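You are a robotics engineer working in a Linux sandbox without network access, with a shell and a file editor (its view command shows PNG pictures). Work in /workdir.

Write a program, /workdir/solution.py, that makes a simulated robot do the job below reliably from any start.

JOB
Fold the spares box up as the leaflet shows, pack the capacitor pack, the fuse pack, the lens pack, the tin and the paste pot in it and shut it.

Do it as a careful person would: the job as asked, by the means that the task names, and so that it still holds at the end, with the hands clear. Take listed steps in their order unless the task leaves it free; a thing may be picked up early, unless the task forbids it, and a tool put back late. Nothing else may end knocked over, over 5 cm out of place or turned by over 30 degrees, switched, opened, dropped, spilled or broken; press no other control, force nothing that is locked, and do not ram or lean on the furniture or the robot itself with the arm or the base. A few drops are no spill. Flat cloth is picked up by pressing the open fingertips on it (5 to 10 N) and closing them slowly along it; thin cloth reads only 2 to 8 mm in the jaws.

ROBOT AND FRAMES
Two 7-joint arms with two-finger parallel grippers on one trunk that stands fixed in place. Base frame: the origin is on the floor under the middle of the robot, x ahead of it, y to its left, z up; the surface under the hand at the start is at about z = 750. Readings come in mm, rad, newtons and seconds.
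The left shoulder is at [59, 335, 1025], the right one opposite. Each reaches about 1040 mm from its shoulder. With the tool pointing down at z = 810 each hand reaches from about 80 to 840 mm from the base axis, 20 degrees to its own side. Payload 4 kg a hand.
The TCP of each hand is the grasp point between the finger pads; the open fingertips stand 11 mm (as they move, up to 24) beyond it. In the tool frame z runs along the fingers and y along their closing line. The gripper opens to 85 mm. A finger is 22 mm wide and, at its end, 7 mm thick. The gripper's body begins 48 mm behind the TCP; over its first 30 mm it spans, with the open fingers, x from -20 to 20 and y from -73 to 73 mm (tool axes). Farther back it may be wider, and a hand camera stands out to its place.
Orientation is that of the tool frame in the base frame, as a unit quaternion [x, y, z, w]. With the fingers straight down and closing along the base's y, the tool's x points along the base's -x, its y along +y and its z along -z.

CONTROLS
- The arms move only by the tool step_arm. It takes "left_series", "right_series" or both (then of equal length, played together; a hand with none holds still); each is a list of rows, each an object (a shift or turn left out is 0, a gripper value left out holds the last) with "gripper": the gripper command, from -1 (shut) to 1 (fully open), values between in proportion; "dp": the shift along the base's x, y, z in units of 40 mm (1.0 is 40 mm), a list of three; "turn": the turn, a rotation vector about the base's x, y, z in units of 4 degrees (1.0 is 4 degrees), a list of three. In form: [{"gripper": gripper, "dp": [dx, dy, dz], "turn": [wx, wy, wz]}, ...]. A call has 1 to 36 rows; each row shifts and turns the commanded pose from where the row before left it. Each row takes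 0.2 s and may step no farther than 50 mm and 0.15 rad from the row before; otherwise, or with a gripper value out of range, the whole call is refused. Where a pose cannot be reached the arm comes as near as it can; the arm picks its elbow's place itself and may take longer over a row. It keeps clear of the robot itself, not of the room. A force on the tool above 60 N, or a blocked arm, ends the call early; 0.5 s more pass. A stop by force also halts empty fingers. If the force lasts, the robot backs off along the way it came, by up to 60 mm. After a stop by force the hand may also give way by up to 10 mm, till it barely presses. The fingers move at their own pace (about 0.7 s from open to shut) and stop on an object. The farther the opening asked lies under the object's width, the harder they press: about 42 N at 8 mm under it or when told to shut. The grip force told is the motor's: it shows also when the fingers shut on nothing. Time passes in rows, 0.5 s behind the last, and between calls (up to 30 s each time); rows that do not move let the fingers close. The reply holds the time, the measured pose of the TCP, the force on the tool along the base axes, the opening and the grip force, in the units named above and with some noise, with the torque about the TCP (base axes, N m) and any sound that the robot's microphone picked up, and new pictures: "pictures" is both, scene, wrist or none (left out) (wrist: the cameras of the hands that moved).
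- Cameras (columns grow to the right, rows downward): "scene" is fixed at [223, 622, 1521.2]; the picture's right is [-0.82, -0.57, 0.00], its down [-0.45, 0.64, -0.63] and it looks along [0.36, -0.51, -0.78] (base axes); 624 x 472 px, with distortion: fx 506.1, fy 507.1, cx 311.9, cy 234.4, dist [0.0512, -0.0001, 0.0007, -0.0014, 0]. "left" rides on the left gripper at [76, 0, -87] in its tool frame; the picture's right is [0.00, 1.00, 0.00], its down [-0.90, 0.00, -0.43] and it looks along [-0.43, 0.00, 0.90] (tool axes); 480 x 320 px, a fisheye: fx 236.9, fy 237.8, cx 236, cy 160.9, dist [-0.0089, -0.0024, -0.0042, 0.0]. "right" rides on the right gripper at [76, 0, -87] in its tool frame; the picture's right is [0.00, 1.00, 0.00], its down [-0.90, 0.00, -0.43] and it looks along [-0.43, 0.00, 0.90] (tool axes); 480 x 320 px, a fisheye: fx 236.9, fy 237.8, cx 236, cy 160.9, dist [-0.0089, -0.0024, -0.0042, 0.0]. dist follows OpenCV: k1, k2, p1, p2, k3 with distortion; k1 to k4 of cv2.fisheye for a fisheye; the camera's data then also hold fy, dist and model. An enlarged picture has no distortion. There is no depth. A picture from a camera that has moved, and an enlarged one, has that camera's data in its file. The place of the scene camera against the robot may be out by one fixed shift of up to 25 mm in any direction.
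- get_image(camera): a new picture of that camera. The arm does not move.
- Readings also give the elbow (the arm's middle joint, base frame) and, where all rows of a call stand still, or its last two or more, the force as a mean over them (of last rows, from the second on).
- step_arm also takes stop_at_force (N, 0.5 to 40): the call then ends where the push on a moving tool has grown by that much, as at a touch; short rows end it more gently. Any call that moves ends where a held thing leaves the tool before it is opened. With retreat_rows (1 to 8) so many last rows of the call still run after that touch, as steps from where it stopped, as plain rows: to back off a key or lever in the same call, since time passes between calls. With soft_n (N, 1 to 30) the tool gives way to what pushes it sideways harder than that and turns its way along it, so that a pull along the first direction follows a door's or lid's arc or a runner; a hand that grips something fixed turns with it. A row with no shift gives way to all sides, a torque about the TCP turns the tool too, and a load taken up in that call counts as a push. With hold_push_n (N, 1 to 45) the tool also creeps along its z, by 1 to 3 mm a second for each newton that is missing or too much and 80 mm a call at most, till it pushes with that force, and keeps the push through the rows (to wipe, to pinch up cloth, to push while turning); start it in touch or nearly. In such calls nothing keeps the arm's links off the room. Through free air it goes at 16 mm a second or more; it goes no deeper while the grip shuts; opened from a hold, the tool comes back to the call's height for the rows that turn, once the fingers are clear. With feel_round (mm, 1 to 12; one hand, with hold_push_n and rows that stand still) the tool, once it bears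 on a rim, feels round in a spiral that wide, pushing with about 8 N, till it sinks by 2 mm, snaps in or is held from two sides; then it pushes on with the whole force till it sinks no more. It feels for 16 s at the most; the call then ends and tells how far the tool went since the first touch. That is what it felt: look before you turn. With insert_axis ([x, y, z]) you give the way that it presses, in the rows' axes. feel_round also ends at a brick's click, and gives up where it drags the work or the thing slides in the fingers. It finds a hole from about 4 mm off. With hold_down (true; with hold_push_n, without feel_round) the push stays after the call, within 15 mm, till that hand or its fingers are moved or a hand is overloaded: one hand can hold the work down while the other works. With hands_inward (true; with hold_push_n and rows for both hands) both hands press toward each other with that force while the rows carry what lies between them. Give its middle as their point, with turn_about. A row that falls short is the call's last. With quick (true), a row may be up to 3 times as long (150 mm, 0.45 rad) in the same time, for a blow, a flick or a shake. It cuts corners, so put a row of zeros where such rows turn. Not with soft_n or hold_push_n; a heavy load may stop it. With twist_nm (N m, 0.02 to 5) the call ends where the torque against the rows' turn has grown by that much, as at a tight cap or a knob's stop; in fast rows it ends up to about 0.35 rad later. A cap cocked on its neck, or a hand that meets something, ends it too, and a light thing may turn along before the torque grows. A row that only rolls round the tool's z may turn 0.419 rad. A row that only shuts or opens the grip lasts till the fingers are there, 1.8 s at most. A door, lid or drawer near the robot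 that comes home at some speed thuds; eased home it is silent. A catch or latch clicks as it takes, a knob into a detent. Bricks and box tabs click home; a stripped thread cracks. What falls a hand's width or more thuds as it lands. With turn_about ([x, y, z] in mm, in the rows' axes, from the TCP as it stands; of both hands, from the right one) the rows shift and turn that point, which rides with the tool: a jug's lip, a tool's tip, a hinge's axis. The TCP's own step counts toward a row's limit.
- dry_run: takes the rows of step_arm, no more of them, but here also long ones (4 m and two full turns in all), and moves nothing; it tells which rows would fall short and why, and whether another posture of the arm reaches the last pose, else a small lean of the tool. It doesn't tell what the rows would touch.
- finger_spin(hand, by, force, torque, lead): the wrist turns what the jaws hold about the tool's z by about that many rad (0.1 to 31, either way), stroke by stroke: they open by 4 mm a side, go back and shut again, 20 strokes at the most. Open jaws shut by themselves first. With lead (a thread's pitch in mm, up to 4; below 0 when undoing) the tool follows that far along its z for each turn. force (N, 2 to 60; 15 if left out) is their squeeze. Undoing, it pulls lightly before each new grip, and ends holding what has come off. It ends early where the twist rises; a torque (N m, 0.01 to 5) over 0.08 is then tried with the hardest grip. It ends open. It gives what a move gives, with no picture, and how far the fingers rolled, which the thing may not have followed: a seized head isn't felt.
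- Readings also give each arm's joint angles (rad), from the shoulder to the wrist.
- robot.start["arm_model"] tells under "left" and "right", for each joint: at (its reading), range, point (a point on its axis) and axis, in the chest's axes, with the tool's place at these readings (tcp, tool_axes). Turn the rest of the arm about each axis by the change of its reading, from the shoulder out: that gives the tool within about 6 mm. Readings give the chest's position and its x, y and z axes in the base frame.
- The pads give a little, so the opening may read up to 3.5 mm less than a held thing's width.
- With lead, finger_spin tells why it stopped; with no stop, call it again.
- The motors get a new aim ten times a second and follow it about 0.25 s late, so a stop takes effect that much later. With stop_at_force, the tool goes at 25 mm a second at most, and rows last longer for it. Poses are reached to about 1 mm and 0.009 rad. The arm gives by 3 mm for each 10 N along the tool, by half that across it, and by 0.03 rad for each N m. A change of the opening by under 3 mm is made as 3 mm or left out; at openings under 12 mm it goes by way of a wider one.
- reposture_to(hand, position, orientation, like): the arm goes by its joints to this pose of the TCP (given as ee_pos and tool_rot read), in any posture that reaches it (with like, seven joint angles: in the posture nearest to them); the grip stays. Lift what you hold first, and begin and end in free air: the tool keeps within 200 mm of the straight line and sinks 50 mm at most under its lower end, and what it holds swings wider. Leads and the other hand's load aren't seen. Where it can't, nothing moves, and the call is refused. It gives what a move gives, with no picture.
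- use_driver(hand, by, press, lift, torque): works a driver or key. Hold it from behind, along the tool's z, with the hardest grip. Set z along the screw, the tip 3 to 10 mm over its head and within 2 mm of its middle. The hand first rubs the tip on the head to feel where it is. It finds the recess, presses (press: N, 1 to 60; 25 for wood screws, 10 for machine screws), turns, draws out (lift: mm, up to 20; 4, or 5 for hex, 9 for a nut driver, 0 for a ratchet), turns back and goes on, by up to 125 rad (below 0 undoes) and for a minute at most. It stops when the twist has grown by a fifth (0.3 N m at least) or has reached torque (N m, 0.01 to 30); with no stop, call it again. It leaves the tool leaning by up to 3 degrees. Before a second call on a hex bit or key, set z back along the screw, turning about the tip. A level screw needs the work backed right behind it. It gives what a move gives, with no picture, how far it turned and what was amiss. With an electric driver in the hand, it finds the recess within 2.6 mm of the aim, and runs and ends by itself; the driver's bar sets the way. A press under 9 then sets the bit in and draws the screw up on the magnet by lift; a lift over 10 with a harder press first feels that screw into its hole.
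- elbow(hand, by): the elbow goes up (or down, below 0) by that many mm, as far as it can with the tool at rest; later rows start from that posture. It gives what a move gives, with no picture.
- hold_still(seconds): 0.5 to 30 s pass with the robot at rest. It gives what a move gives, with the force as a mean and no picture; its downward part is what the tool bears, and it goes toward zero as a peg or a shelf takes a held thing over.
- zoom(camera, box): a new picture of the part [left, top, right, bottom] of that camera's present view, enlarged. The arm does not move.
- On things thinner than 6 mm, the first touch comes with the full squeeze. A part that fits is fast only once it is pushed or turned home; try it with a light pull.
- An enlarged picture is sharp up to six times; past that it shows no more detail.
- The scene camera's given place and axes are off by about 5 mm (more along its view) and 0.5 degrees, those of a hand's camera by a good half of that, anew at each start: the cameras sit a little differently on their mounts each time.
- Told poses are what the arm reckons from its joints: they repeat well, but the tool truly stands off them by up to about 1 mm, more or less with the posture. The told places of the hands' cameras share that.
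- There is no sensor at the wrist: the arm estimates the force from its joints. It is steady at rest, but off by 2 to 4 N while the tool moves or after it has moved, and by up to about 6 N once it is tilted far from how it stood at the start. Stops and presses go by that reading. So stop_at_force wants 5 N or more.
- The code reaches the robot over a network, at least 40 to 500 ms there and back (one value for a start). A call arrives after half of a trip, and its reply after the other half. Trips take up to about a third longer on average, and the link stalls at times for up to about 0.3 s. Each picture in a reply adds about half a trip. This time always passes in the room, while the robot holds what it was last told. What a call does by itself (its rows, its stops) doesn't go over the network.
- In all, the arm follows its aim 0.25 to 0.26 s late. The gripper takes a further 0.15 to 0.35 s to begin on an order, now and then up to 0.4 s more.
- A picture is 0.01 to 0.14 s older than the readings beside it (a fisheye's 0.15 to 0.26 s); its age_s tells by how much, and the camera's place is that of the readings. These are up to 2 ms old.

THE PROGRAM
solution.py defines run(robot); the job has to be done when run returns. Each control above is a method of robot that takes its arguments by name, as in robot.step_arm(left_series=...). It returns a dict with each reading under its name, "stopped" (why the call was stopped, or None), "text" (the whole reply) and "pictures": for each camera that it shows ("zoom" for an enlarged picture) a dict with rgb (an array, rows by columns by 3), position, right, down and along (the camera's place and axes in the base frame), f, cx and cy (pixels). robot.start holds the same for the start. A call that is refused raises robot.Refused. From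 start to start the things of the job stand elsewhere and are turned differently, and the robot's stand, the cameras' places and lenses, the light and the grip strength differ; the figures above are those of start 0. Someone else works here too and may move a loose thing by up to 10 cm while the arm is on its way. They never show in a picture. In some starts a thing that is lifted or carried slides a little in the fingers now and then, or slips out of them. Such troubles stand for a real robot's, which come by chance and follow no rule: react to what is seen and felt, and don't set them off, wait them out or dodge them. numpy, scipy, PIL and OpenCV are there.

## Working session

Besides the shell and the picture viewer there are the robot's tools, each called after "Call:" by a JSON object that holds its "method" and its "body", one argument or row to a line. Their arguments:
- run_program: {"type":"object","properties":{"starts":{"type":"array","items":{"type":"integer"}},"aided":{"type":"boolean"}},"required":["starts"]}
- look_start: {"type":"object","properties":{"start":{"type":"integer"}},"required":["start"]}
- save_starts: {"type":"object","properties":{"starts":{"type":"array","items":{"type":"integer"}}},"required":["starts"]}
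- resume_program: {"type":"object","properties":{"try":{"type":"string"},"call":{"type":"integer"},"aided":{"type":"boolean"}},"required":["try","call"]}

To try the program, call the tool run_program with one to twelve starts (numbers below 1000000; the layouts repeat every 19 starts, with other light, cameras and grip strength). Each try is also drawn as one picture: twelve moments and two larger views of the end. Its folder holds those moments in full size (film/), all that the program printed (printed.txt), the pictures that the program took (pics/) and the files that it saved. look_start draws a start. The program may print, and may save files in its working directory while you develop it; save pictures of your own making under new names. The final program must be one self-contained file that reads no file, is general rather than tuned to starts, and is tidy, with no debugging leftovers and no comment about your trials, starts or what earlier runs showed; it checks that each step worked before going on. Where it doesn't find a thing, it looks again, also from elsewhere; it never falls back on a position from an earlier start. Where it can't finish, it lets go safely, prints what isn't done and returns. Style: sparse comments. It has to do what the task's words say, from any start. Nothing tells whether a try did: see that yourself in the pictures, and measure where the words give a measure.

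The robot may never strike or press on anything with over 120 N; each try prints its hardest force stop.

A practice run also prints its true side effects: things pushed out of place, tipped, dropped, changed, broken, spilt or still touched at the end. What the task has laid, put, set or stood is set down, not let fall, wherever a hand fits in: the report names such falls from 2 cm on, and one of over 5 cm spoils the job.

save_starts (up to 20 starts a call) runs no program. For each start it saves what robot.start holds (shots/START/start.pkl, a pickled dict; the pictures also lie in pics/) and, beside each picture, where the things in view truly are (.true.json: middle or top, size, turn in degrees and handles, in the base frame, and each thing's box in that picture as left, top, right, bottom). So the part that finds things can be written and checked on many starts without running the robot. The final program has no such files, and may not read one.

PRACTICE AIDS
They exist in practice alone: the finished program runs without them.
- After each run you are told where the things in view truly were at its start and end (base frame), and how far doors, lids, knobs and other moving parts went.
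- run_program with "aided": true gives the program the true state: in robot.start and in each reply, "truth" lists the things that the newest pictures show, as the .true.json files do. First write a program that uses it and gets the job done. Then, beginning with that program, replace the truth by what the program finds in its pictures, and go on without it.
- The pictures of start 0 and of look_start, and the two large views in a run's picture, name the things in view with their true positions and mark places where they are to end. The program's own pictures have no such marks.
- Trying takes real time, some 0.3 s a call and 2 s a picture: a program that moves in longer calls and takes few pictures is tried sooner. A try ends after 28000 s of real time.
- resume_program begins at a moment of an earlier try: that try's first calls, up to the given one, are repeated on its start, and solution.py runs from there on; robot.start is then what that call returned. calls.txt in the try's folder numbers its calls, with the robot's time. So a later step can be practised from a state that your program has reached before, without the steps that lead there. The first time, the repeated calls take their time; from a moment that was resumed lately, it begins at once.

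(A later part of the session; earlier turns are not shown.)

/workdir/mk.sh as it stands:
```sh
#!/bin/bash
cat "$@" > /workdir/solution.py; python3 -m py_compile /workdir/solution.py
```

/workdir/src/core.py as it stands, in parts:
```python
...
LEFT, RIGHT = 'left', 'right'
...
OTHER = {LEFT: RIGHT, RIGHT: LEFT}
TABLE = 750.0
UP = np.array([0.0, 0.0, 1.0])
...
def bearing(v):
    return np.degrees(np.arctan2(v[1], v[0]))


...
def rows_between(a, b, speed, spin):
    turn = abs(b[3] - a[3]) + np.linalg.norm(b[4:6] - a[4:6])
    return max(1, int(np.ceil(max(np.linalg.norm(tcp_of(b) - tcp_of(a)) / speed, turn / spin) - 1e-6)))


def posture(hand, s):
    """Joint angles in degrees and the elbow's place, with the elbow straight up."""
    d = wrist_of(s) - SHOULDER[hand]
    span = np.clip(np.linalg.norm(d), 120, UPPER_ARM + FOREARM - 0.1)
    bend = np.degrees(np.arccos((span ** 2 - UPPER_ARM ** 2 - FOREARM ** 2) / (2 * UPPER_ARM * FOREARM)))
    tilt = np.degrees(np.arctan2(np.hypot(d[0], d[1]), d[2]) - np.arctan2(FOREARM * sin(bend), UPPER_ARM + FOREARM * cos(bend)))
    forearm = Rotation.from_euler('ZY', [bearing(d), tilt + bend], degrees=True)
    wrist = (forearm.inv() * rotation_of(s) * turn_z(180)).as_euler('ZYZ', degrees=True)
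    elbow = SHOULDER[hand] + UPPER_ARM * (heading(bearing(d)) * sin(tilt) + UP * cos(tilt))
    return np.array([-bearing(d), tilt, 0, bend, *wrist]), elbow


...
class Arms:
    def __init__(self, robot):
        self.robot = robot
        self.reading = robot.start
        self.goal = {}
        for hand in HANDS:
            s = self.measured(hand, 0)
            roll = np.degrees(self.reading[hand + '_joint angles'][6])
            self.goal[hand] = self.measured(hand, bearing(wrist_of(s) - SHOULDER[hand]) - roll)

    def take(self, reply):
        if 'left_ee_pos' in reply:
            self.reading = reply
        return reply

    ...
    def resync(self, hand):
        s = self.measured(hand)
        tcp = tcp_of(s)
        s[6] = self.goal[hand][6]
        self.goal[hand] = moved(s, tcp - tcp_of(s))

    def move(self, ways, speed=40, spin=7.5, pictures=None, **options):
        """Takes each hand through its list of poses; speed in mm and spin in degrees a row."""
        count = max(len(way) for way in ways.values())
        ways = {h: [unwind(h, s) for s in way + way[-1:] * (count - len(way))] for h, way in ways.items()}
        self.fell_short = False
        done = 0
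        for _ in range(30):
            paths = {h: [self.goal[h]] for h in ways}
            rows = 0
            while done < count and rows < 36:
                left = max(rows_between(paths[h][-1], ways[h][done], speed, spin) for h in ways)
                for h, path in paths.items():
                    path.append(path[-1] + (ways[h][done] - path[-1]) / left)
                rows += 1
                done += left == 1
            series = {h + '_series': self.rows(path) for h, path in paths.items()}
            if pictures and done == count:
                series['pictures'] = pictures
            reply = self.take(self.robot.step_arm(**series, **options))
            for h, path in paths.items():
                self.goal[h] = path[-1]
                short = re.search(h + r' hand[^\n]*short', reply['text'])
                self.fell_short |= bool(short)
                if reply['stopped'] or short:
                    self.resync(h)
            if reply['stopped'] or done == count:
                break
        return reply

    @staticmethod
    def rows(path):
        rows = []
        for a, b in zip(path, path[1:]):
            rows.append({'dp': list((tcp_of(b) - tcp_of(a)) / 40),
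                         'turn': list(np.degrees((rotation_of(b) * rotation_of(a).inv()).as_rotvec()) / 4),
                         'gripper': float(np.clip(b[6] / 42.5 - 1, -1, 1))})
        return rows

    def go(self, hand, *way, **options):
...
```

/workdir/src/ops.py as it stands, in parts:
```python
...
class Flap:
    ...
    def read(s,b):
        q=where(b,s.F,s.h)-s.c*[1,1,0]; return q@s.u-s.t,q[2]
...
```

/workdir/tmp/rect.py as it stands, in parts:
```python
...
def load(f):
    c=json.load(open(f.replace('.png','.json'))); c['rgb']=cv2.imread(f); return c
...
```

```bash
cd /workdir; grep '^t[0-9]' runs/035_start9/log.txt | head -4 | cut -d'|' -f2; grep -h 'joints allow' runs/035_start9/log.txt | head -4; grep '^t[0-9]' runs/034_start9/log.txt | sed -n '9,13p;$p' | cut -d'|' -f2;  grep '^t[0-9]' runs/032_start9/log.txt | tail -1 | cut -d'|' -f2; python3 -c "
import pickle;s=pickle.load(open('shots/9/start.pkl','rb'))
for j in s['arm_model']['right']['joints'] if 'joints' in s['arm_model']['right'] else s['arm_model']['right']: print(j if not isinstance(j,dict) else j['range'])"
```

```text
 [463.1 198.  831.5 183.4  -4.3 -22.3   0. ] F[ 1.1 -0.4  1.5] j[  81   65   76   83  -85   75 -176]
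 [463.2 197.9 832.  183.5  -4.2 -22.4   0. ] F[ 1.2 -0.3  1.5] j[  81   65   75   83  -85   75 -176]
 [391.7  83.9 798.  -32.9 -11.1 -17.3   0. ] F[-2.2  0.2 15. ] j[ 94  60  77 113 -87  62 -13]
 [391.7  84.  797.9 -33.  -11.4 -17.3   0. ] F[-2.8 -2.2 24.7] j[ 94  60  77 113 -87  62 -13]
left joints allow a turn about the tool's z of: [4.363, -2.967]
right joints allow a turn about the tool's z of: [0.0, -6.109]
left joints allow a turn about the tool's z of: [4.363, -2.967]
right joints allow a turn about the tool's z of: [0.0, -6.109]
 [454.9 176.6 757.  237.1 -14.6 -22.3   0. ] F[ 1.3 -0.4 31.2] j[  68   50   28   98  -73   23 -112]
 [459.  168.3 754.2 159.1 -15.  -24.4   0. ] F[ 5.4 -7.7 17.2] j[  76   55   44  101  -92   36 -176]
 [ 444.3  180.7  769.5 -122.4  -14.5  -21.1    0. ] F[ 0.   0.7 -0.9] j[  79   53   45   97  -78   35 -113]
 [489.9 242.9 826.3 -93.3  -1.4 -24.5   0. ] F[-0.6  0.7 -0.3] j[  65   57   42   69  -63   59 -104]
 [489.9 242.9 826.3 -93.3  -1.4 -24.5   0. ] F[-0.6  0.7 -0.3] j[  65   57   42   69  -63   59 -104]
 [489.6 242.5 826.6 -93.2  -1.4 -24.9   0. ] F[ 0.   0.1 -1.3] j[  65   57   42   69  -64   59 -103]
 [ 453.1  178.1  757.3 -122.8  -14.5  -22.5    0. ] F[-0.5  0.4 31.8] j[  68   50   28   98  -73   23 -111]
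at
range
point
axis
slides
tcp
tool_axes
```

```bash
cd /workdir; grep '^t[0-9]' runs/032_start9/log.txt | cut -d'|' -f2 | awk 'NR==1||NR==2||NR==14||NR>=15&&NR<=22'; echo; grep '^t[0-9]' runs/027_start9/log.txt | cut -d'|' -f2 | awk 'NR<=2||NR%7==0'; echo; grep '^t[0-9]' runs/027_start9/log.txt | cut -d'|' -f1 | awk 'NR<=2||NR%14==0'
```

```text
 [391.3  81.5 848.9 -32.9  -0.   -0.1  30.4] F[-0.9  0.8 -0.7] j[ 64  40  22  85 -16  59 -71]
 [391.3  82.1 829.4 -33.3  -8.  -12.7   0. ] F[ 0.7  0.3 -0.2] j[ 66  34  24 105 -30  32 -57]
 [392.1  83.  798.1 -33.2  -8.6 -13.5   0. ] F[-2.8 -1.6 20.8] j[ 63  36  20 107 -34  26 -53]
 [392.1  83.  798.1 -33.2  -8.6 -13.5   0. ] F[-2.8 -1.6 20.8] j[ 63  36  20 107 -34  26 -53]
 [390.5  82.3 808.2 -33.2  -8.  -12.7   0. ] F[ 0.6  1.1 -0.9] j[ 65  36  22 106 -32  29 -55]
 [ 451.8  177.7  767.8 -122.7  -13.5  -20.9    0. ] F[-0.4  1.7  0.4] j[  71   50   33   96  -67   28 -118]
 [ 452.7  178.1  757.  -122.8  -13.7  -21.3    0. ] F[-2.3 -3.1 14. ] j[  70   51   31   96  -69   27 -116]
 [ 452.8  178.1  756.9 -122.8  -13.9  -21.8    0. ] F[-3.7 -3.2 26.2] j[  69   50   30   97  -71   25 -114]
 [ 452.8  178.1  757.  -122.8  -14.1  -22.2    0. ] F[-3.1 -2.4 31.1] j[  69   50   29   97  -72   24 -113]
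 [ 452.8  178.1  757.1 -122.7  -14.4  -22.5    0. ] F[-1.2  0.3 32.2] j[  68   50   28   98  -73   24 -112]
 [ 452.8  178.1  757.1 -122.8  -14.5  -22.5    0. ] F[-1.2  0.4 31.9] j[  68   50   28   98  -73   24 -112]

 [ 419.9 -199.6 1000.1  360.1   -0.1   -0.    85. ] F[ 0.  -1.2  1. ] j[ 20  12   0  99   0  68 -20]
 [433.5 111.7 767.1 -78.6   5.1 -24.8   0. ] F[-0.3  0.4  0.4] j[ 35  47  -3  94 -39  34 -83]
 [434.2 112.5 757.2 -78.3   4.4 -25.5   0. ] F[-2.8 -1.7 31.8] j[ 34  48  -4  96 -41  31 -80]
 [434.6 112.3 757.2 -78.3   4.3 -25.5   0. ] F[-2.6 -1.9 31.8] j[ 34  48  -4  96 -41  31 -80]
 [551.2  33.2 761.9 146.2  -0.3   0.2   0. ] F[-0.2 -0.5  1.3] j[ 21  60 -35  66  34  63  89]
 [551.5  32.7 752.5 146.2  -0.2   0.1   0. ] F[-0.5  1.4  1. ] j[ 21  61 -36  67  36  62  88]
 [523.3  51.1 808.  146.4  -0.1  -0.1   0. ] F[-1.2 -0.6 -0.4] j[ 23  56 -37  67  33  67  87]
 [339.2 147.  763.6 -33.5   0.1  -0.1   0. ] F[-1.4 -0.8  1.1] j[ 64  48   7  83  -7  49 -87]
 [257.3  75.9 786.5 -33.4   0.6  -0.1   0. ] F[-7.1  3.5 -3.2] j[ 68  37   7 104  -8  40 -90]
 [384.8  77.9 814.6 -33.6   0.2   0.3   0. ] F[-3.2 -2.5  0.7] j[ 56  41   8  87  -7  52 -79]
 [404.  105.8 799.9 -33.7   0.1   0.1   0. ] F[-11.5 -12.2  30. ] j[ 56  46   8  80  -7  55 -80]

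t7.1 [ 372.8   48.3 1020.4 -179.8   -0.    -0.    85. ] F[ 0.7 -0.1  0.2] j[ 38  17  -5  90   2  74 136] 
t12.5 [298.2 246.6 762.2 -33.5  -0.1  -0.2   0. ] F[0.4 2.7 0.8] j[ 28  26  11 142 -19  13  34] 
t29.7 [366.6 201.1 764.7 -33.5   0.1  -0.1   0. ] F[-4.9  5.9 11.7] j[ 34  31  15 127 -19  24  30] 
t58.5 [411.9 167.7 757.3  76.3   5.5  24.9   0. ] F[-2.8  3.2 37.4] j[ 24  42  29 120 -63  51 -23] 
t91.9 [412.3 167.8 757.3  76.3   5.5  24.9   0. ] F[-2.3  3.3 37. ] j[ 24  42  29 120 -63  51 -23] 
t112.7 [413.8 167.6 757.3  76.2   5.2  24.8   0. ] F[-0.1  2.1 35.9] j[ 23  42  29 120 -63  51 -22] 
```

```bash
cd /workdir
python3 - <<'E'
s=open('src/core.py').read()
s=s.replace("    return np.array([-bearing(d), tilt, 0, bend, *wrist]), elbow","    return np.array([-bearing(d), tilt, 0, bend, *wrist]) * MIRROR[hand] ** np.arange(1, 8), elbow")
s=s.replace("TABLE = 750.0","MIRROR = {LEFT: 1, RIGHT: -1}\nTABLE = 750.0")
s=s.replace("SHOULDER[hand]) - roll)","SHOULDER[hand]) - MIRROR[hand] * roll)")
a=s.index("        self.fell_short = False"); b=s.index("    @staticmethod\n    def rows")
s=s[:a]+'''        done = misses = 0
        while True:
            paths, progress = {h: [self.goal[h]] for h in ways}, [done]
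            while progress[-1] < count and len(progress) <= 36:
                left = max(rows_between(paths[h][-1], ways[h][progress[-1]], speed, spin) for h in ways)
                for h, path in paths.items():
                    path.append(path[-1] + (ways[h][progress[-1]] - path[-1]) / left)
                progress.append(progress[-1] + (left == 1))
            series = {h + '_series': self.rows(path) for h, path in paths.items()}
            if pictures and progress[-1] == count:
                series['pictures'] = pictures
            reply = self.take(self.robot.step_arm(**series, **options))
            short = {h: int(row) for h, row in re.findall(r'(left|right) hand out of reach[^\\n]*?row (\\d+)', reply['text'])}
            last = min([*short.values(), len(progress) - 1])
            done, misses = progress[last], misses + bool(short)
            for h, path in paths.items():
                self.goal[h] = path[last]
                if reply['stopped'] or h in short:
                    self.resync(h)
            self.fell_short = bool(short)
            if reply['stopped'] or done == count or misses > 3:
                return reply

'''+s[b:]
open('src/core.py','w').write(s)
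E
./mk.sh src/core.py src/dev.py src/fold.py exp/f16.py
```

```text
(no output)
```

Call:
{"method": "resume_program", "body": {
  "try": "034_start9",
  "call": 218,
  "aided": true
}}

```text
start 9: the program ran to its end; ended at 373 s after 31 calls; force stops 0; side effects: none; picture: runs/036_start9/film.png
truly, at the start (base frame, mm): spares box middle [425.0, 140.0, 752.0], turned -33.0 degrees; capacitor pack middle [446.0, -188.0, 767.0], turned -65.0 degrees; spares box inside top [426.0, 142.0, 753.0], turned -33.0 degrees; fuse pack middle [281.0, -240.0, 764.0], turned -58.0 degrees; lens pack middle [386.0, -255.0, 765.0], turned -67.0 degrees; tin middle [354.0, -196.0, 764.0], turned -56.0 degrees; paste pot middle [314.0, -301.0, 766.0], turned -56.0 degrees; spares box front wall middle [373.0, 62.0, 752.0], turned to -0.0 degrees (shut 90.0, open 0.0); spares box wall top middle [358.0, 40.0, 752.0], turned to -0.0 degrees (shut 90.0, open 0.0); spares box inner wall middle [344.0, 19.0, 752.0], turned to 0.0 degrees (shut 90.0, open 0.0); spares box right front ear middle [475.0, -9.0, 752.0], turned to -0.0 degrees (shut 90.0, open 0.0); spares box left front ear middle [268.0, 128.0, 752.0], turned to 0.0 degrees (shut 90.0, open 0.0); spares box right side middle [528.0, 72.0, 752.0], turned to -0.0 degrees (shut 90.0, open 0.0); spares box left side middle [321.0, 209.0, 752.0], turned to 0.0 degrees (shut 90.0, open 0.0); spares box back wall middle [477.0, 219.0, 752.0], turned to -0.0 degrees (shut 90.0, open 0.0); black parts tray middle [371.0, -227.0, 755.0], turned -62.0 degrees
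truly, at the end (base frame, mm): spares box middle [349.0, 16.0, 752.0], turned -33.0 degrees; capacitor pack middle [446.0, -188.0, 767.0], turned -65.0 degrees; spares box inside top [350.0, 18.0, 753.0], turned -33.0 degrees; fuse pack middle [281.0, -240.0, 764.0], turned -58.0 degrees; lens pack middle [386.0, -255.0, 765.0], turned -67.0 degrees; tin middle [354.0, -196.0, 764.0], turned -56.0 degrees; paste pot middle [314.0, -301.0, 766.0], turned -56.0 degrees; spares box lid flap middle [447.0, 166.0, 907.0], turned to 46.4 degrees (shut 90.0, open 0.0); spares box lid middle [428.0, 137.0, 835.0], turned to 14.4 degrees (shut 90.0, open 0.0); spares box wall top middle [311.0, -41.0, 797.0], turned to 81.0 degrees (shut 90.0, open 0.0); spares box back wall middle [398.0, 90.0, 766.0], turned to 40.3 degrees (shut 90.0, open 0.0); spares box right lid wing middle [502.0, 74.0, 847.0], turned to 91.9 degrees (shut 90.0, open 0.0); spares box left lid wing middle [341.0, 179.0, 847.0], turned to 92.2 degrees (shut 90.0, open 0.0); spares box right back ear middle [452.0, 33.0, 775.0], turned to 84.5 degrees (shut 90.0, open 0.0); spares box left back ear middle [323.0, 116.0, 774.0], turned to 85.7 degrees (shut 90.0, open 0.0); spares box inner wall middle [313.0, -38.0, 776.0], turned to 98.0 degrees (shut 90.0, open 0.0)
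truly, parts that move: spares box front wall turns from 90 (shut) to 0 (open) degrees: -0 at the start, -0 to 90.6 on the way, 89.4 at the end; spares box wall top turns from 90 (shut) to 0 (open) degrees: -0 at the start, -0 to 81 on the way, 81 at the end; spares box inner wall turns from 90 (shut) to 0 (open) degrees: 0 at the start, 0 to 98.1 on the way, 98 at the end; spares box right front ear turns from 90 (shut) to 0 (open) degrees: -0 at the start, -0 to -0 on the way, -0 at the end; spares box left front ear turns from 90 (shut) to 0 (open) degrees: 0 at the start, 0 to 0 on the way, 0 at the end; spares box right side turns from 90 (shut) to 0 (open) degrees: -0 at the start, -0 to 89.2 on the way, 88.8 at the end; spares box left side turns from 90 (shut) to 0 (open) degrees: 0 at the start, 0 to 90.1 on the way, 89.8 at the end; spares box back wall turns from 90 (shut) to 0 (open) degrees: -0 at the start, -0 to 55.5 on the way, 40.3 at the end
upright t339 l[ -0.2  85.8 157. ] F[ 0.6  2.2 -0.1] box 429 140 753/-33/1 Fwall=90 Iwall=98 LLwing=92 Lside=90 lid=20 Lflap=49 RLwing=92 Rside=89 Wtop=81
52 t342 l[ -0.2  11.8 134.8] F[-0.3  2.7  1.9] box 429 140 752/-33/1 lid=37 Lflap=46
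R off t344 r[   0.5 -125.9  109.4] F[0.3 0.2 0.4] box 351 19 752/-33/0 Bwall=51 lid=16 RBear=86
23 t346 l[ -0.3 -23.7  88.7] F[0.7 2.7 1.3] box 348 15 752/-33/0 Bwall=56 LBear=87
   t346 r[   0.4 -125.7  109.5] F[ 0.4 -0.   0.4] box 348 15 752/-33/0 
hinge t349 l[-0.4 67.3 51.8] F[1.6 0.2 1.4] box 348 15 752/-33/0 Bwall=40 lid=14
press t350 l[-0.  67.1 41.9] F[0.3 0.5 2.6] box 348 15 752/-33/0 
   t350 r[   0.3 -125.6  109.5] F[0.4 0.1 0.6] box 348 15 752/-33/0 
flap t355 r[  0.6 -61.3  71.7] F[-1.4  0.7 -0.2] box 348 15 752/-33/0 
in t357 r[  0.4 -65.3  49.5] F[-0.4  0.6  0.4] box 348 15 752/-33/0 
over t359 r[  0.5 -45.   84.7] F[-1.6  0.  -0.2] box 348 15 752/-33/0 
shut t361 r[  1.5 -49.6  46.2] F[-1.  -4.1  7.3] box 348 15 752/-33/0 Bwall=34 LBear=85 lid=30 RBear=84
free t367 r[  -0.1 -120.7  130.1] F[-1.6  0.  -0.8] box 349 16 752/-33/0 Bwall=40 lid=14
free t372 r[   0.2 -120.3  129.5] F[-1.6  0.3 -0.5] box 349 16 752/-33/0
```

```bash
cd /workdir; ls; ls src exp runs | head -100
```

```text
__pycache__
exp
mk.sh
pics
runs
shots
solution.py
src
start0
tmp
exp:
e1.py
e2.py
e3.py
e4.py
e5.py
e6.py
e7.py
e8.py
f1.py
f10.py
f11.py
f12.py
f13.py
f14.py
f15.py
f16.py
f2.py
f3.py
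f4.py
f5.py
f6.py
f7.py
f8.py
f9.py

runs:
002_start0
003_start3
004_start2
005_start16
006_start16
007_start16
008_start16
009_start16
010_start16
011_start16
012_start1
013_start13
014_start13
015_start13
016_start9
017_start9
019_start28
019_start47
019_start9
020_start28
020_start47
020_start9
021_start9
022_start9
023_start9
024_start9
025_start9
026_start9
027_start9
028_start9
029_start9
030_start9
031_start9
032_start9
033_start9
034_start9
035_start9
036_start9

src:
core.py
dev.py
fold.py
lib0.py
lib1.py
ops.py
```

```bash
cd /workdir; cat src/core.py; cat src/dev.py; cat src/fold.py; cat mk.sh
```

```text
import re

import cv2
import numpy as np
from scipy.spatial.transform import Rotation

LEFT, RIGHT = 'left', 'right'
HANDS = (LEFT, RIGHT)
OTHER = {LEFT: RIGHT, RIGHT: LEFT}
MIRROR = {LEFT: 1, RIGHT: -1}
TABLE = 750.0
UP = np.array([0.0, 0.0, 1.0])
DOWN = Rotation.from_quat([1, 0, 0, 0])
SHOULDER = {LEFT: np.array([59.0, 335.0, 1025.0]), RIGHT: np.array([59.0, -335.0, 1025.0])}
UPPER_ARM, FOREARM, WRIST_TO_TCP = 420.8, 314.4, 309.5


class Trouble(Exception):
    pass


def sin(a):
    return np.sin(np.radians(a))


def cos(a):
    return np.cos(np.radians(a))


def heading(a):
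    return np.array([cos(a), sin(a), 0.0])


def bearing(v):
    return np.degrees(np.arctan2(v[1], v[0]))


def wrap(a):
    return (a + 180) % 360 - 180


def turn_z(a):
    return Rotation.from_euler('z', a, degrees=True)


class Frame:
    """A frame lying on the table."""

    def __init__(self, x, y, yaw):
        self.origin = np.array([x, y, TABLE], float)
        self.yaw = float(yaw)
        self.axes = turn_z(yaw).as_matrix()

    def world(self, q):
        return self.origin + np.asarray(q, float) @ self.axes.T

    def local(self, p):
        return (np.asarray(p, float) - self.origin) @ self.axes


WORLD = Frame(0, 0, 0)

# A hand pose is [fingertip x, y, z, bearing of its camera, lean of the hand along x, y, opening].


def tip_length(opening):
    return np.sqrt(57.5 ** 2 - (opening / 2 - 5.5) ** 2) - 33


def rotation_of(s):
    return Rotation.from_rotvec(np.radians([-s[5], s[4], 0])) * turn_z(s[3]) * DOWN


def tcp_of(s):
    return s[:3] - rotation_of(s).apply([0, 0, tip_length(s[6])])


def pose(frame, point, camera, lean=(0, 0), opening=0.0):
    lean = frame.axes @ [lean[0], lean[1], 0]
    return np.array([*frame.world(point), camera + frame.yaw, lean[0], lean[1], opening], float)


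def moved(s, shift=(0, 0, 0), opening=None):
    s = s.copy()
    s[:3] += shift
    if opening is not None:
        s[6] = opening
    return s


def wrist_of(s):
    return tcp_of(s) - rotation_of(s).apply([0, 0, WRIST_TO_TCP])


def unwind(hand, s):
    """The same pose, its camera bearing counted on the turn that the wrist can make."""
    s = s.copy()
    radial = bearing(wrist_of(s) - SHOULDER[hand])
    s[3] = radial + wrap(s[3] - radial)
    return s


def rows_between(a, b, speed, spin):
    turn = abs(b[3] - a[3]) + np.linalg.norm(b[4:6] - a[4:6])
    return max(1, int(np.ceil(max(np.linalg.norm(tcp_of(b) - tcp_of(a)) / speed, turn / spin) - 1e-6)))


def posture(hand, s):
    """Joint angles in degrees and the elbow's place, with the elbow straight up."""
    d = wrist_of(s) - SHOULDER[hand]
    span = np.clip(np.linalg.norm(d), 120, UPPER_ARM + FOREARM - 0.1)
    bend = np.degrees(np.arccos((span ** 2 - UPPER_ARM ** 2 - FOREARM ** 2) / (2 * UPPER_ARM * FOREARM)))
    tilt = np.degrees(np.arctan2(np.hypot(d[0], d[1]), d[2]) - np.arctan2(FOREARM * sin(bend), UPPER_ARM + FOREARM * cos(bend)))
    forearm = Rotation.from_euler('ZY', [bearing(d), tilt + bend], degrees=True)
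    wrist = (forearm.inv() * rotation_of(s) * turn_z(180)).as_euler('ZYZ', degrees=True)
    elbow = SHOULDER[hand] + UPPER_ARM * (heading(bearing(d)) * sin(tilt) + UP * cos(tilt))
    return np.array([-bearing(d), tilt, 0, bend, *wrist]) * MIRROR[hand] ** np.arange(1, 8), elbow


HAND_BALLS = np.array([(0, 0, 8, 12), (0, 0, 26, 14), (0, 15, 45, 20), (0, -15, 45, 20), (0, 28, 70, 22), (0, -28, 70, 22),
                       (0, 38, 95, 23), (0, -38, 95, 23), (80, 0, 129, 35), (50, 0, 140, 28)]
                      + [(0, 0, t, 46) for t in range(130, 340, 40)], float)


def balls(hand, s):
    """Centres and radii of balls that cover the hand and its arm."""
    offsets = HAND_BALLS[:, :3] * [1, 1, -1]
    offsets[2:8, 1] += np.sign(offsets[2:8, 1]) * s[6] * np.array([0.4, 0.4, 0.3, 0.3, 0.1, 0.1])
    elbow, wrist = posture(hand, s)[1], wrist_of(s)
    arm = [wrist + t * (elbow - wrist) for t in np.linspace(0.17, 1, 6)] + [elbow + t * (SHOULDER[hand] - elbow) for t in (0.2, 0.4, 0.6)]
    return np.vstack([s[:3] + rotation_of(s).apply(offsets), arm]), np.concatenate([HAND_BALLS[:, 3], [52] * len(arm)])


def clearance(poses):
    (a, ra), (b, rb) = (balls(h, poses[h]) for h in HANDS)
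    return (np.linalg.norm(a[:, None] - b, axis=2) - ra[:, None] - rb).min()


class Arms:
    def __init__(self, robot):
        self.robot = robot
        self.reading = robot.start
        self.goal = {}
        for hand in HANDS:
            s = self.measured(hand, 0)
            roll = np.degrees(self.reading[hand + '_joint angles'][6])
            self.goal[hand] = self.measured(hand, bearing(wrist_of(s) - SHOULDER[hand]) - MIRROR[hand] * roll)

    def take(self, reply):
        if 'left_ee_pos' in reply:
            self.reading = reply
        return reply

    def measured(self, hand, near=None):
        near = self.goal[hand][3] if near is None else near
        rot = Rotation.from_quat(self.reading[hand + '_tool_rot'])
        opening = float(np.clip(self.opening(hand), 0, 85))
        up = -rot.apply(UP)
        side = np.hypot(up[0], up[1])
        lean = up[:2] / max(side, 1e-9) * np.degrees(np.arctan2(side, up[2]))
        upright = Rotation.from_rotvec(np.radians([lean[1], -lean[0], 0])) * rot
        camera = near + wrap(bearing(upright.apply([1, 0, 0])) - near)
        tip = np.array(self.reading[hand + '_ee_pos']) - up * tip_length(opening)
        return np.array([*tip, camera, *lean, opening])

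    def opening(self, hand):
        return self.reading[hand + '_grip_width']

    def force(self, hand):
        return np.array(self.reading[hand + '_contact_force'], float)

    def resync(self, hand):
        s = self.measured(hand)
        tcp = tcp_of(s)
        s[6] = self.goal[hand][6]
        self.goal[hand] = moved(s, tcp - tcp_of(s))

    def move(self, ways, speed=40, spin=7.5, pictures=None, **options):
        """Takes each hand through its list of poses; speed in mm and spin in degrees a row."""
        count = max(len(way) for way in ways.values())
        ways = {h: [unwind(h, s) for s in way + way[-1:] * (count - len(way))] for h, way in ways.items()}
        done = misses = 0
        while True:
            paths, progress = {h: [self.goal[h]] for h in ways}, [done]
            while progress[-1] < count and len(progress) <= 36:
                left = max(rows_between(paths[h][-1], ways[h][progress[-1]], speed, spin) for h in ways)
                for h, path in paths.items():
                    path.append(path[-1] + (ways[h][progress[-1]] - path[-1]) / left)
                progress.append(progress[-1] + (left == 1))
            series = {h + '_series': self.rows(path) for h, path in paths.items()}
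            if pictures and progress[-1] == count:
                series['pictures'] = pictures
            reply = self.take(self.robot.step_arm(**series, **options))
            short = {h: int(row) for h, row in re.findall(r'(left|right) hand out of reach[^\n]*?row (\d+)', reply['text'])}
            last = min([*short.values(), len(progress) - 1])
            done, misses = progress[last], misses + bool(short)
            for h, path in paths.items():
                self.goal[h] = path[last]
                if reply['stopped'] or h in short:
                    self.resync(h)
            self.fell_short = bool(short)
            if reply['stopped'] or done == count or misses > 3:
                return reply

    @staticmethod
    def rows(path):
        rows = []
        for a, b in zip(path, path[1:]):
            rows.append({'dp': list((tcp_of(b) - tcp_of(a)) / 40),
                         'turn': list(np.degrees((rotation_of(b) * rotation_of(a).inv()).as_rotvec()) / 4),
                         'gripper': float(np.clip(b[6] / 42.5 - 1, -1, 1))})
        return rows

    def go(self, hand, *way, **options):
        return self.move({hand: list(way)}, **options)

    def travel(self, targets, height=90):
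        """Up, across and down."""
        ways = {}
        for h, target in targets.items():
            here = self.goal[h]
            ways[h] = [moved(here, UP * max(0, TABLE + height - here[2])), moved(target, UP * max(0, TABLE + height - target[2])), target]
        return self.move(ways)

    def reposture(self, hand, s):
        s = unwind(hand, s)
        self.take(self.robot.reposture_to(hand=hand, position=list(tcp_of(s)), orientation=list(rotation_of(s).as_quat()),
                                          like=list(np.radians(posture(hand, s)[0]))))
        self.goal[hand][3] = s[3]
        self.resync(hand)

    def wait(self, seconds):
        return self.take(self.robot.hold_still(seconds=seconds))

    def look(self, camera):
        return self.take(self.robot.get_image(camera=camera))['pictures'][camera]

np.set_printoptions(precision=1,suppress=True,linewidth=200)
TRUTH={}; SEEN={}; FRESH=[]
LOG=open('log.txt','w')
_take=Arms.take
def _note(r):
    if r.get('pictures'):
        for t in r.get('truth') or []:
            n=t['name'].replace('spares box ',''); TRUTH[n]=t
            if n not in FRESH: FRESH.append(n)
def _take2(self,r):
    _take(self,r); _note(r)
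    extra=[l for l in r['text'].split('\n') if not re.match(r'(time|left_|right_|chest|stops so|(left|right) joints allow)',l) and 'changed by as much' not in l and 'picture' not in l.lower() and l!='taken']
    LOG.write(r['text']+'\n')
    if extra: print('  note t%.0f:'%self.reading['time'],extra)
    LOG.write('t%.1f '%self.reading['time']+' | '.join('%s F%s j%s'%(self.measured(h),self.force(h),np.round(np.degrees(self.reading[h+'_joint angles'])).astype(int)) for h in HANDS)+'\n'); LOG.flush()
    return r
Arms.take=_take2
def _short(n): return ''.join(x[0] for x in n.split()[:-1]).upper()+n.split()[-1]
def rep(A,F,tag,h,pic=True):
    if pic: A.look(h)
    a=''
    if FRESH:
        t=TRUTH.get('spares box')
        if t: a='box %g %g %g/%g/%g '%(*t['centre'],t['yaw'],t['tilt'])
        a+=' '.join('%s=%.0f'%(_short(n),TRUTH[n]['now']) for n in sorted(FRESH) if 'now' in TRUTH[n] and abs(TRUTH[n]['now']-SEEN.get(n,0))>1.5)
        SEEN.update({n:TRUTH[n]['now'] for n in FRESH if 'now' in TRUTH[n] and abs(TRUTH[n]['now']-SEEN.get(n,0))>1.5})
    print('%s t%.0f %s%s F%s %s'%(tag,A.reading['time'],h[0],F.local(A.measured(h)[:3]),A.force(h)@F.axes,a)); FRESH.clear()
def true_frame(robot=None):
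    if robot is not None: _note(robot.start)
    t=TRUTH['spares box']; c=np.array(t['centre'][:2],float); yaw=t['yaw']
    return Frame(c[0],c[1],yaw)

_move=Arms.move
def _move2(self,ways,*a,**k):
    n=max(len(w) for w in ways.values()); prev=dict(self.goal); worst=(1e9,)
    for i in range(n):
        nxt={h:(unwind(h,ways[h][min(i,len(ways[h])-1)]) if h in ways else prev[h]) for h in HANDS}
        for t in (.33,.67,1): worst=min(worst,(clearance({h:prev[h]+t*(nxt[h]-prev[h]) for h in HANDS}),i))
        prev=nxt
    if worst[0]<0: print('  CLEAR %.0f at %d of %d'%(*worst,n))
    return _move(self,ways,*a,**k)
Arms.move=_move2


GIVE = 0.6  # mm that a fingertip yields sideways for each newton


class Holder:
    """A shut hand that presses the card on the table, leaning out of the other hand's way."""

    def __init__(self, arms, hand):
        self.arms, self.hand = arms, hand

    @staticmethod
    def at(frame, spot, away, z=3.0, lean=25):
        s = pose(frame, (*spot, z), away, lean * heading(away))
        return moved(s, -rotation_of(s).apply([11, 0, 0]))

    def land(self, target, newtons):
        self.bias = self.arms.force(self.hand)
        self.arms.go(self.hand, moved(target, 3 * UP), moved(target, -2 * UP), moved(target, -0.3 * newtons * UP), speed=6)
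        self.press(newtons)

    def press(self, newtons):
        for _ in range(3):
            excess = self.arms.force(self.hand) - self.bias - newtons * UP
            if np.abs(excess).max() < 4:
                break
            self.arms.go(self.hand, moved(self.arms.goal[self.hand], excess * [0.5, 0.5, 0.42]), speed=5)


class Flap:
    """A flat panel, worked with the narrow side of the shut fingers; u runs outward from its crease."""

    def __init__(self, frame, crease, out, length, camera):
        self.frame, self.crease, self.out, self.length, self.camera = frame, np.array([*crease, 0.0]), heading(out), length, camera

    def at(self, u, z):
        return pose(self.frame, self.crease + self.out * (u + 11) + z * UP, self.camera)

    def finger(self, s):
        q = self.frame.local(s[:3]) - self.crease
        return q @ self.out - 11, q[2]

    def pushing(self, angle, newtons):
        """Where the fingers are sent to hold the panel at that angle."""
        radius = self.length if angle <= 90 else self.length - 12
        u = radius * cos(angle) + 1.5 * sin(angle)
        z = 1.5 + radius * sin(angle) - 1.5 * cos(angle)
        if angle <= 90:
            z = np.clip(z - 9, 0.5, self.length - 12)
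        return self.at(u - GIVE * newtons * (1 if angle < 90 else sin(angle)), z + 0.3 * newtons * min(0, cos(angle)))


def overfold(arms, hand, flap, angle, seconds):
    def reached():
        u, z = flap.finger(arms.measured(hand))
        return np.degrees(np.arctan2(z - 1.5, u)) + 2.6
    aim = angle + 3
    arms.go(hand, *[flap.pushing(a, 6) for a in np.linspace(12, 130, 13)], flap.pushing(140, 9), flap.pushing(aim, 15), speed=9)
    for _ in range(2):
        if abs(reached() - angle) > 1:
            aim += 1.4 * (angle - reached())
            arms.go(hand, flap.pushing(aim, 15))
    rep(arms, flap.frame, 'over %.1f' % reached(), hand, DEBUG)
    arms.wait(seconds)
    back = [flap.pushing(a, 0) for a in np.linspace(angle, 75, 5)]
    arms.go(hand, *back, moved(back[-1], flap.frame.axes @ flap.out * 5 + 25 * UP), speed=20)
    rep(arms, flap.frame, 'rest', hand, DEBUG)


def break_crease(arms, hand, flap, depth, radius=None, top=38):
    """Presses on the flat panel's edge and draws it up by friction. The edge stays a little raised."""
    L = flap.length
    radius = radius or L
    free = arms.force(hand)
    arms.go(hand, flap.at(L + 6, 4), flap.at(L + 6, -2.5), speed=5)
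    floor = max(flap.finger(arms.measured(hand))[1], -1.5) - 0.5
    arms.go(hand, flap.at(L + 4, floor), flap.at(L - 6, floor), speed=3.5)
    edge = flap.finger(arms.measured(hand))[0]
    print('  floor %.1f edge %.1f push %.1f' % (floor, edge - L, (arms.force(hand) - free) @ flap.frame.axes @ flap.out))
    way = [flap.at(edge - radius + (radius - depth) * cos(a) - 3 * sin(a), floor + (radius - 0.5 * depth) * sin(a)) for a in np.linspace(0, top, 11)]
    arms.go(hand, way[0], *way, speed=4)
    push = (arms.force(hand) - free) @ flap.frame.axes @ flap.out
    rep(arms, flap.frame, 'kick %.1f' % push, hand, DEBUG)
    z = flap.finger(way[-1])[1]
    arms.go(hand, flap.at(L + 4, z), flap.at(L + 7, z - 6), flap.at(L + 6, 2), speed=12)
    rep(arms, flap.frame, 'back', hand, DEBUG)
    return push > 7


def bend(arms, hand, flap, angle, newtons, seconds=0):
    way = [flap.pushing(a, newtons) for a in np.linspace(12, angle, int(angle / 9))]
    arms.go(hand, *way, speed=9)
    rep(arms, flap.frame, 'over', hand, DEBUG)
    if seconds:
        arms.wait(seconds)
    back = [flap.pushing(a, 0) for a in np.linspace(angle, 0.45 * angle, 5)]
    arms.go(hand, *back, moved(back[-1], flap.frame.axes @ flap.out * 5 + 25 * UP), speed=20)
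    rep(arms, flap.frame, 'rest', hand, DEBUG)


def ear_pose(frame, side, end, angle, camera, radius=36, gap=0.0, z=9):
    """The shut fingers against the outer face of an ear; side is its sign in x, end its sign in y."""
    along = np.array([-side * sin(angle), end * cos(angle), 0])
    normal = np.array([side * cos(angle), end * sin(angle), 0])
    reach = 11 * abs(normal @ heading(camera)) + 7 * abs(normal @ heading(camera + 90))
    hinge = np.array([side * 105, end * 68, z])
    return pose(frame, hinge + radius * along + (1.5 + reach + gap) * normal, camera)


def fold_ear(arms, hand, frame, side, end, camera, angle=155):
    arms.travel({hand: ear_pose(frame, side, end, -50, camera, gap=6)}, 65)
    arms.go(hand, *[ear_pose(frame, side, end, a, camera) for a in np.linspace(-50, angle, 16)], speed=13)
    rep(arms, frame, 'ear over', hand, DEBUG)
    back = [ear_pose(frame, side, end, a, camera) for a in np.linspace(angle, 65, 5)]
    arms.go(hand, *back, moved(back[-1], 50 * UP), speed=25)
    rep(arms, frame, 'ear rest', hand, DEBUG)


#!/bin/bash
cat "$@" > /workdir/solution.py; python3 -m py_compile /workdir/solution.py
```

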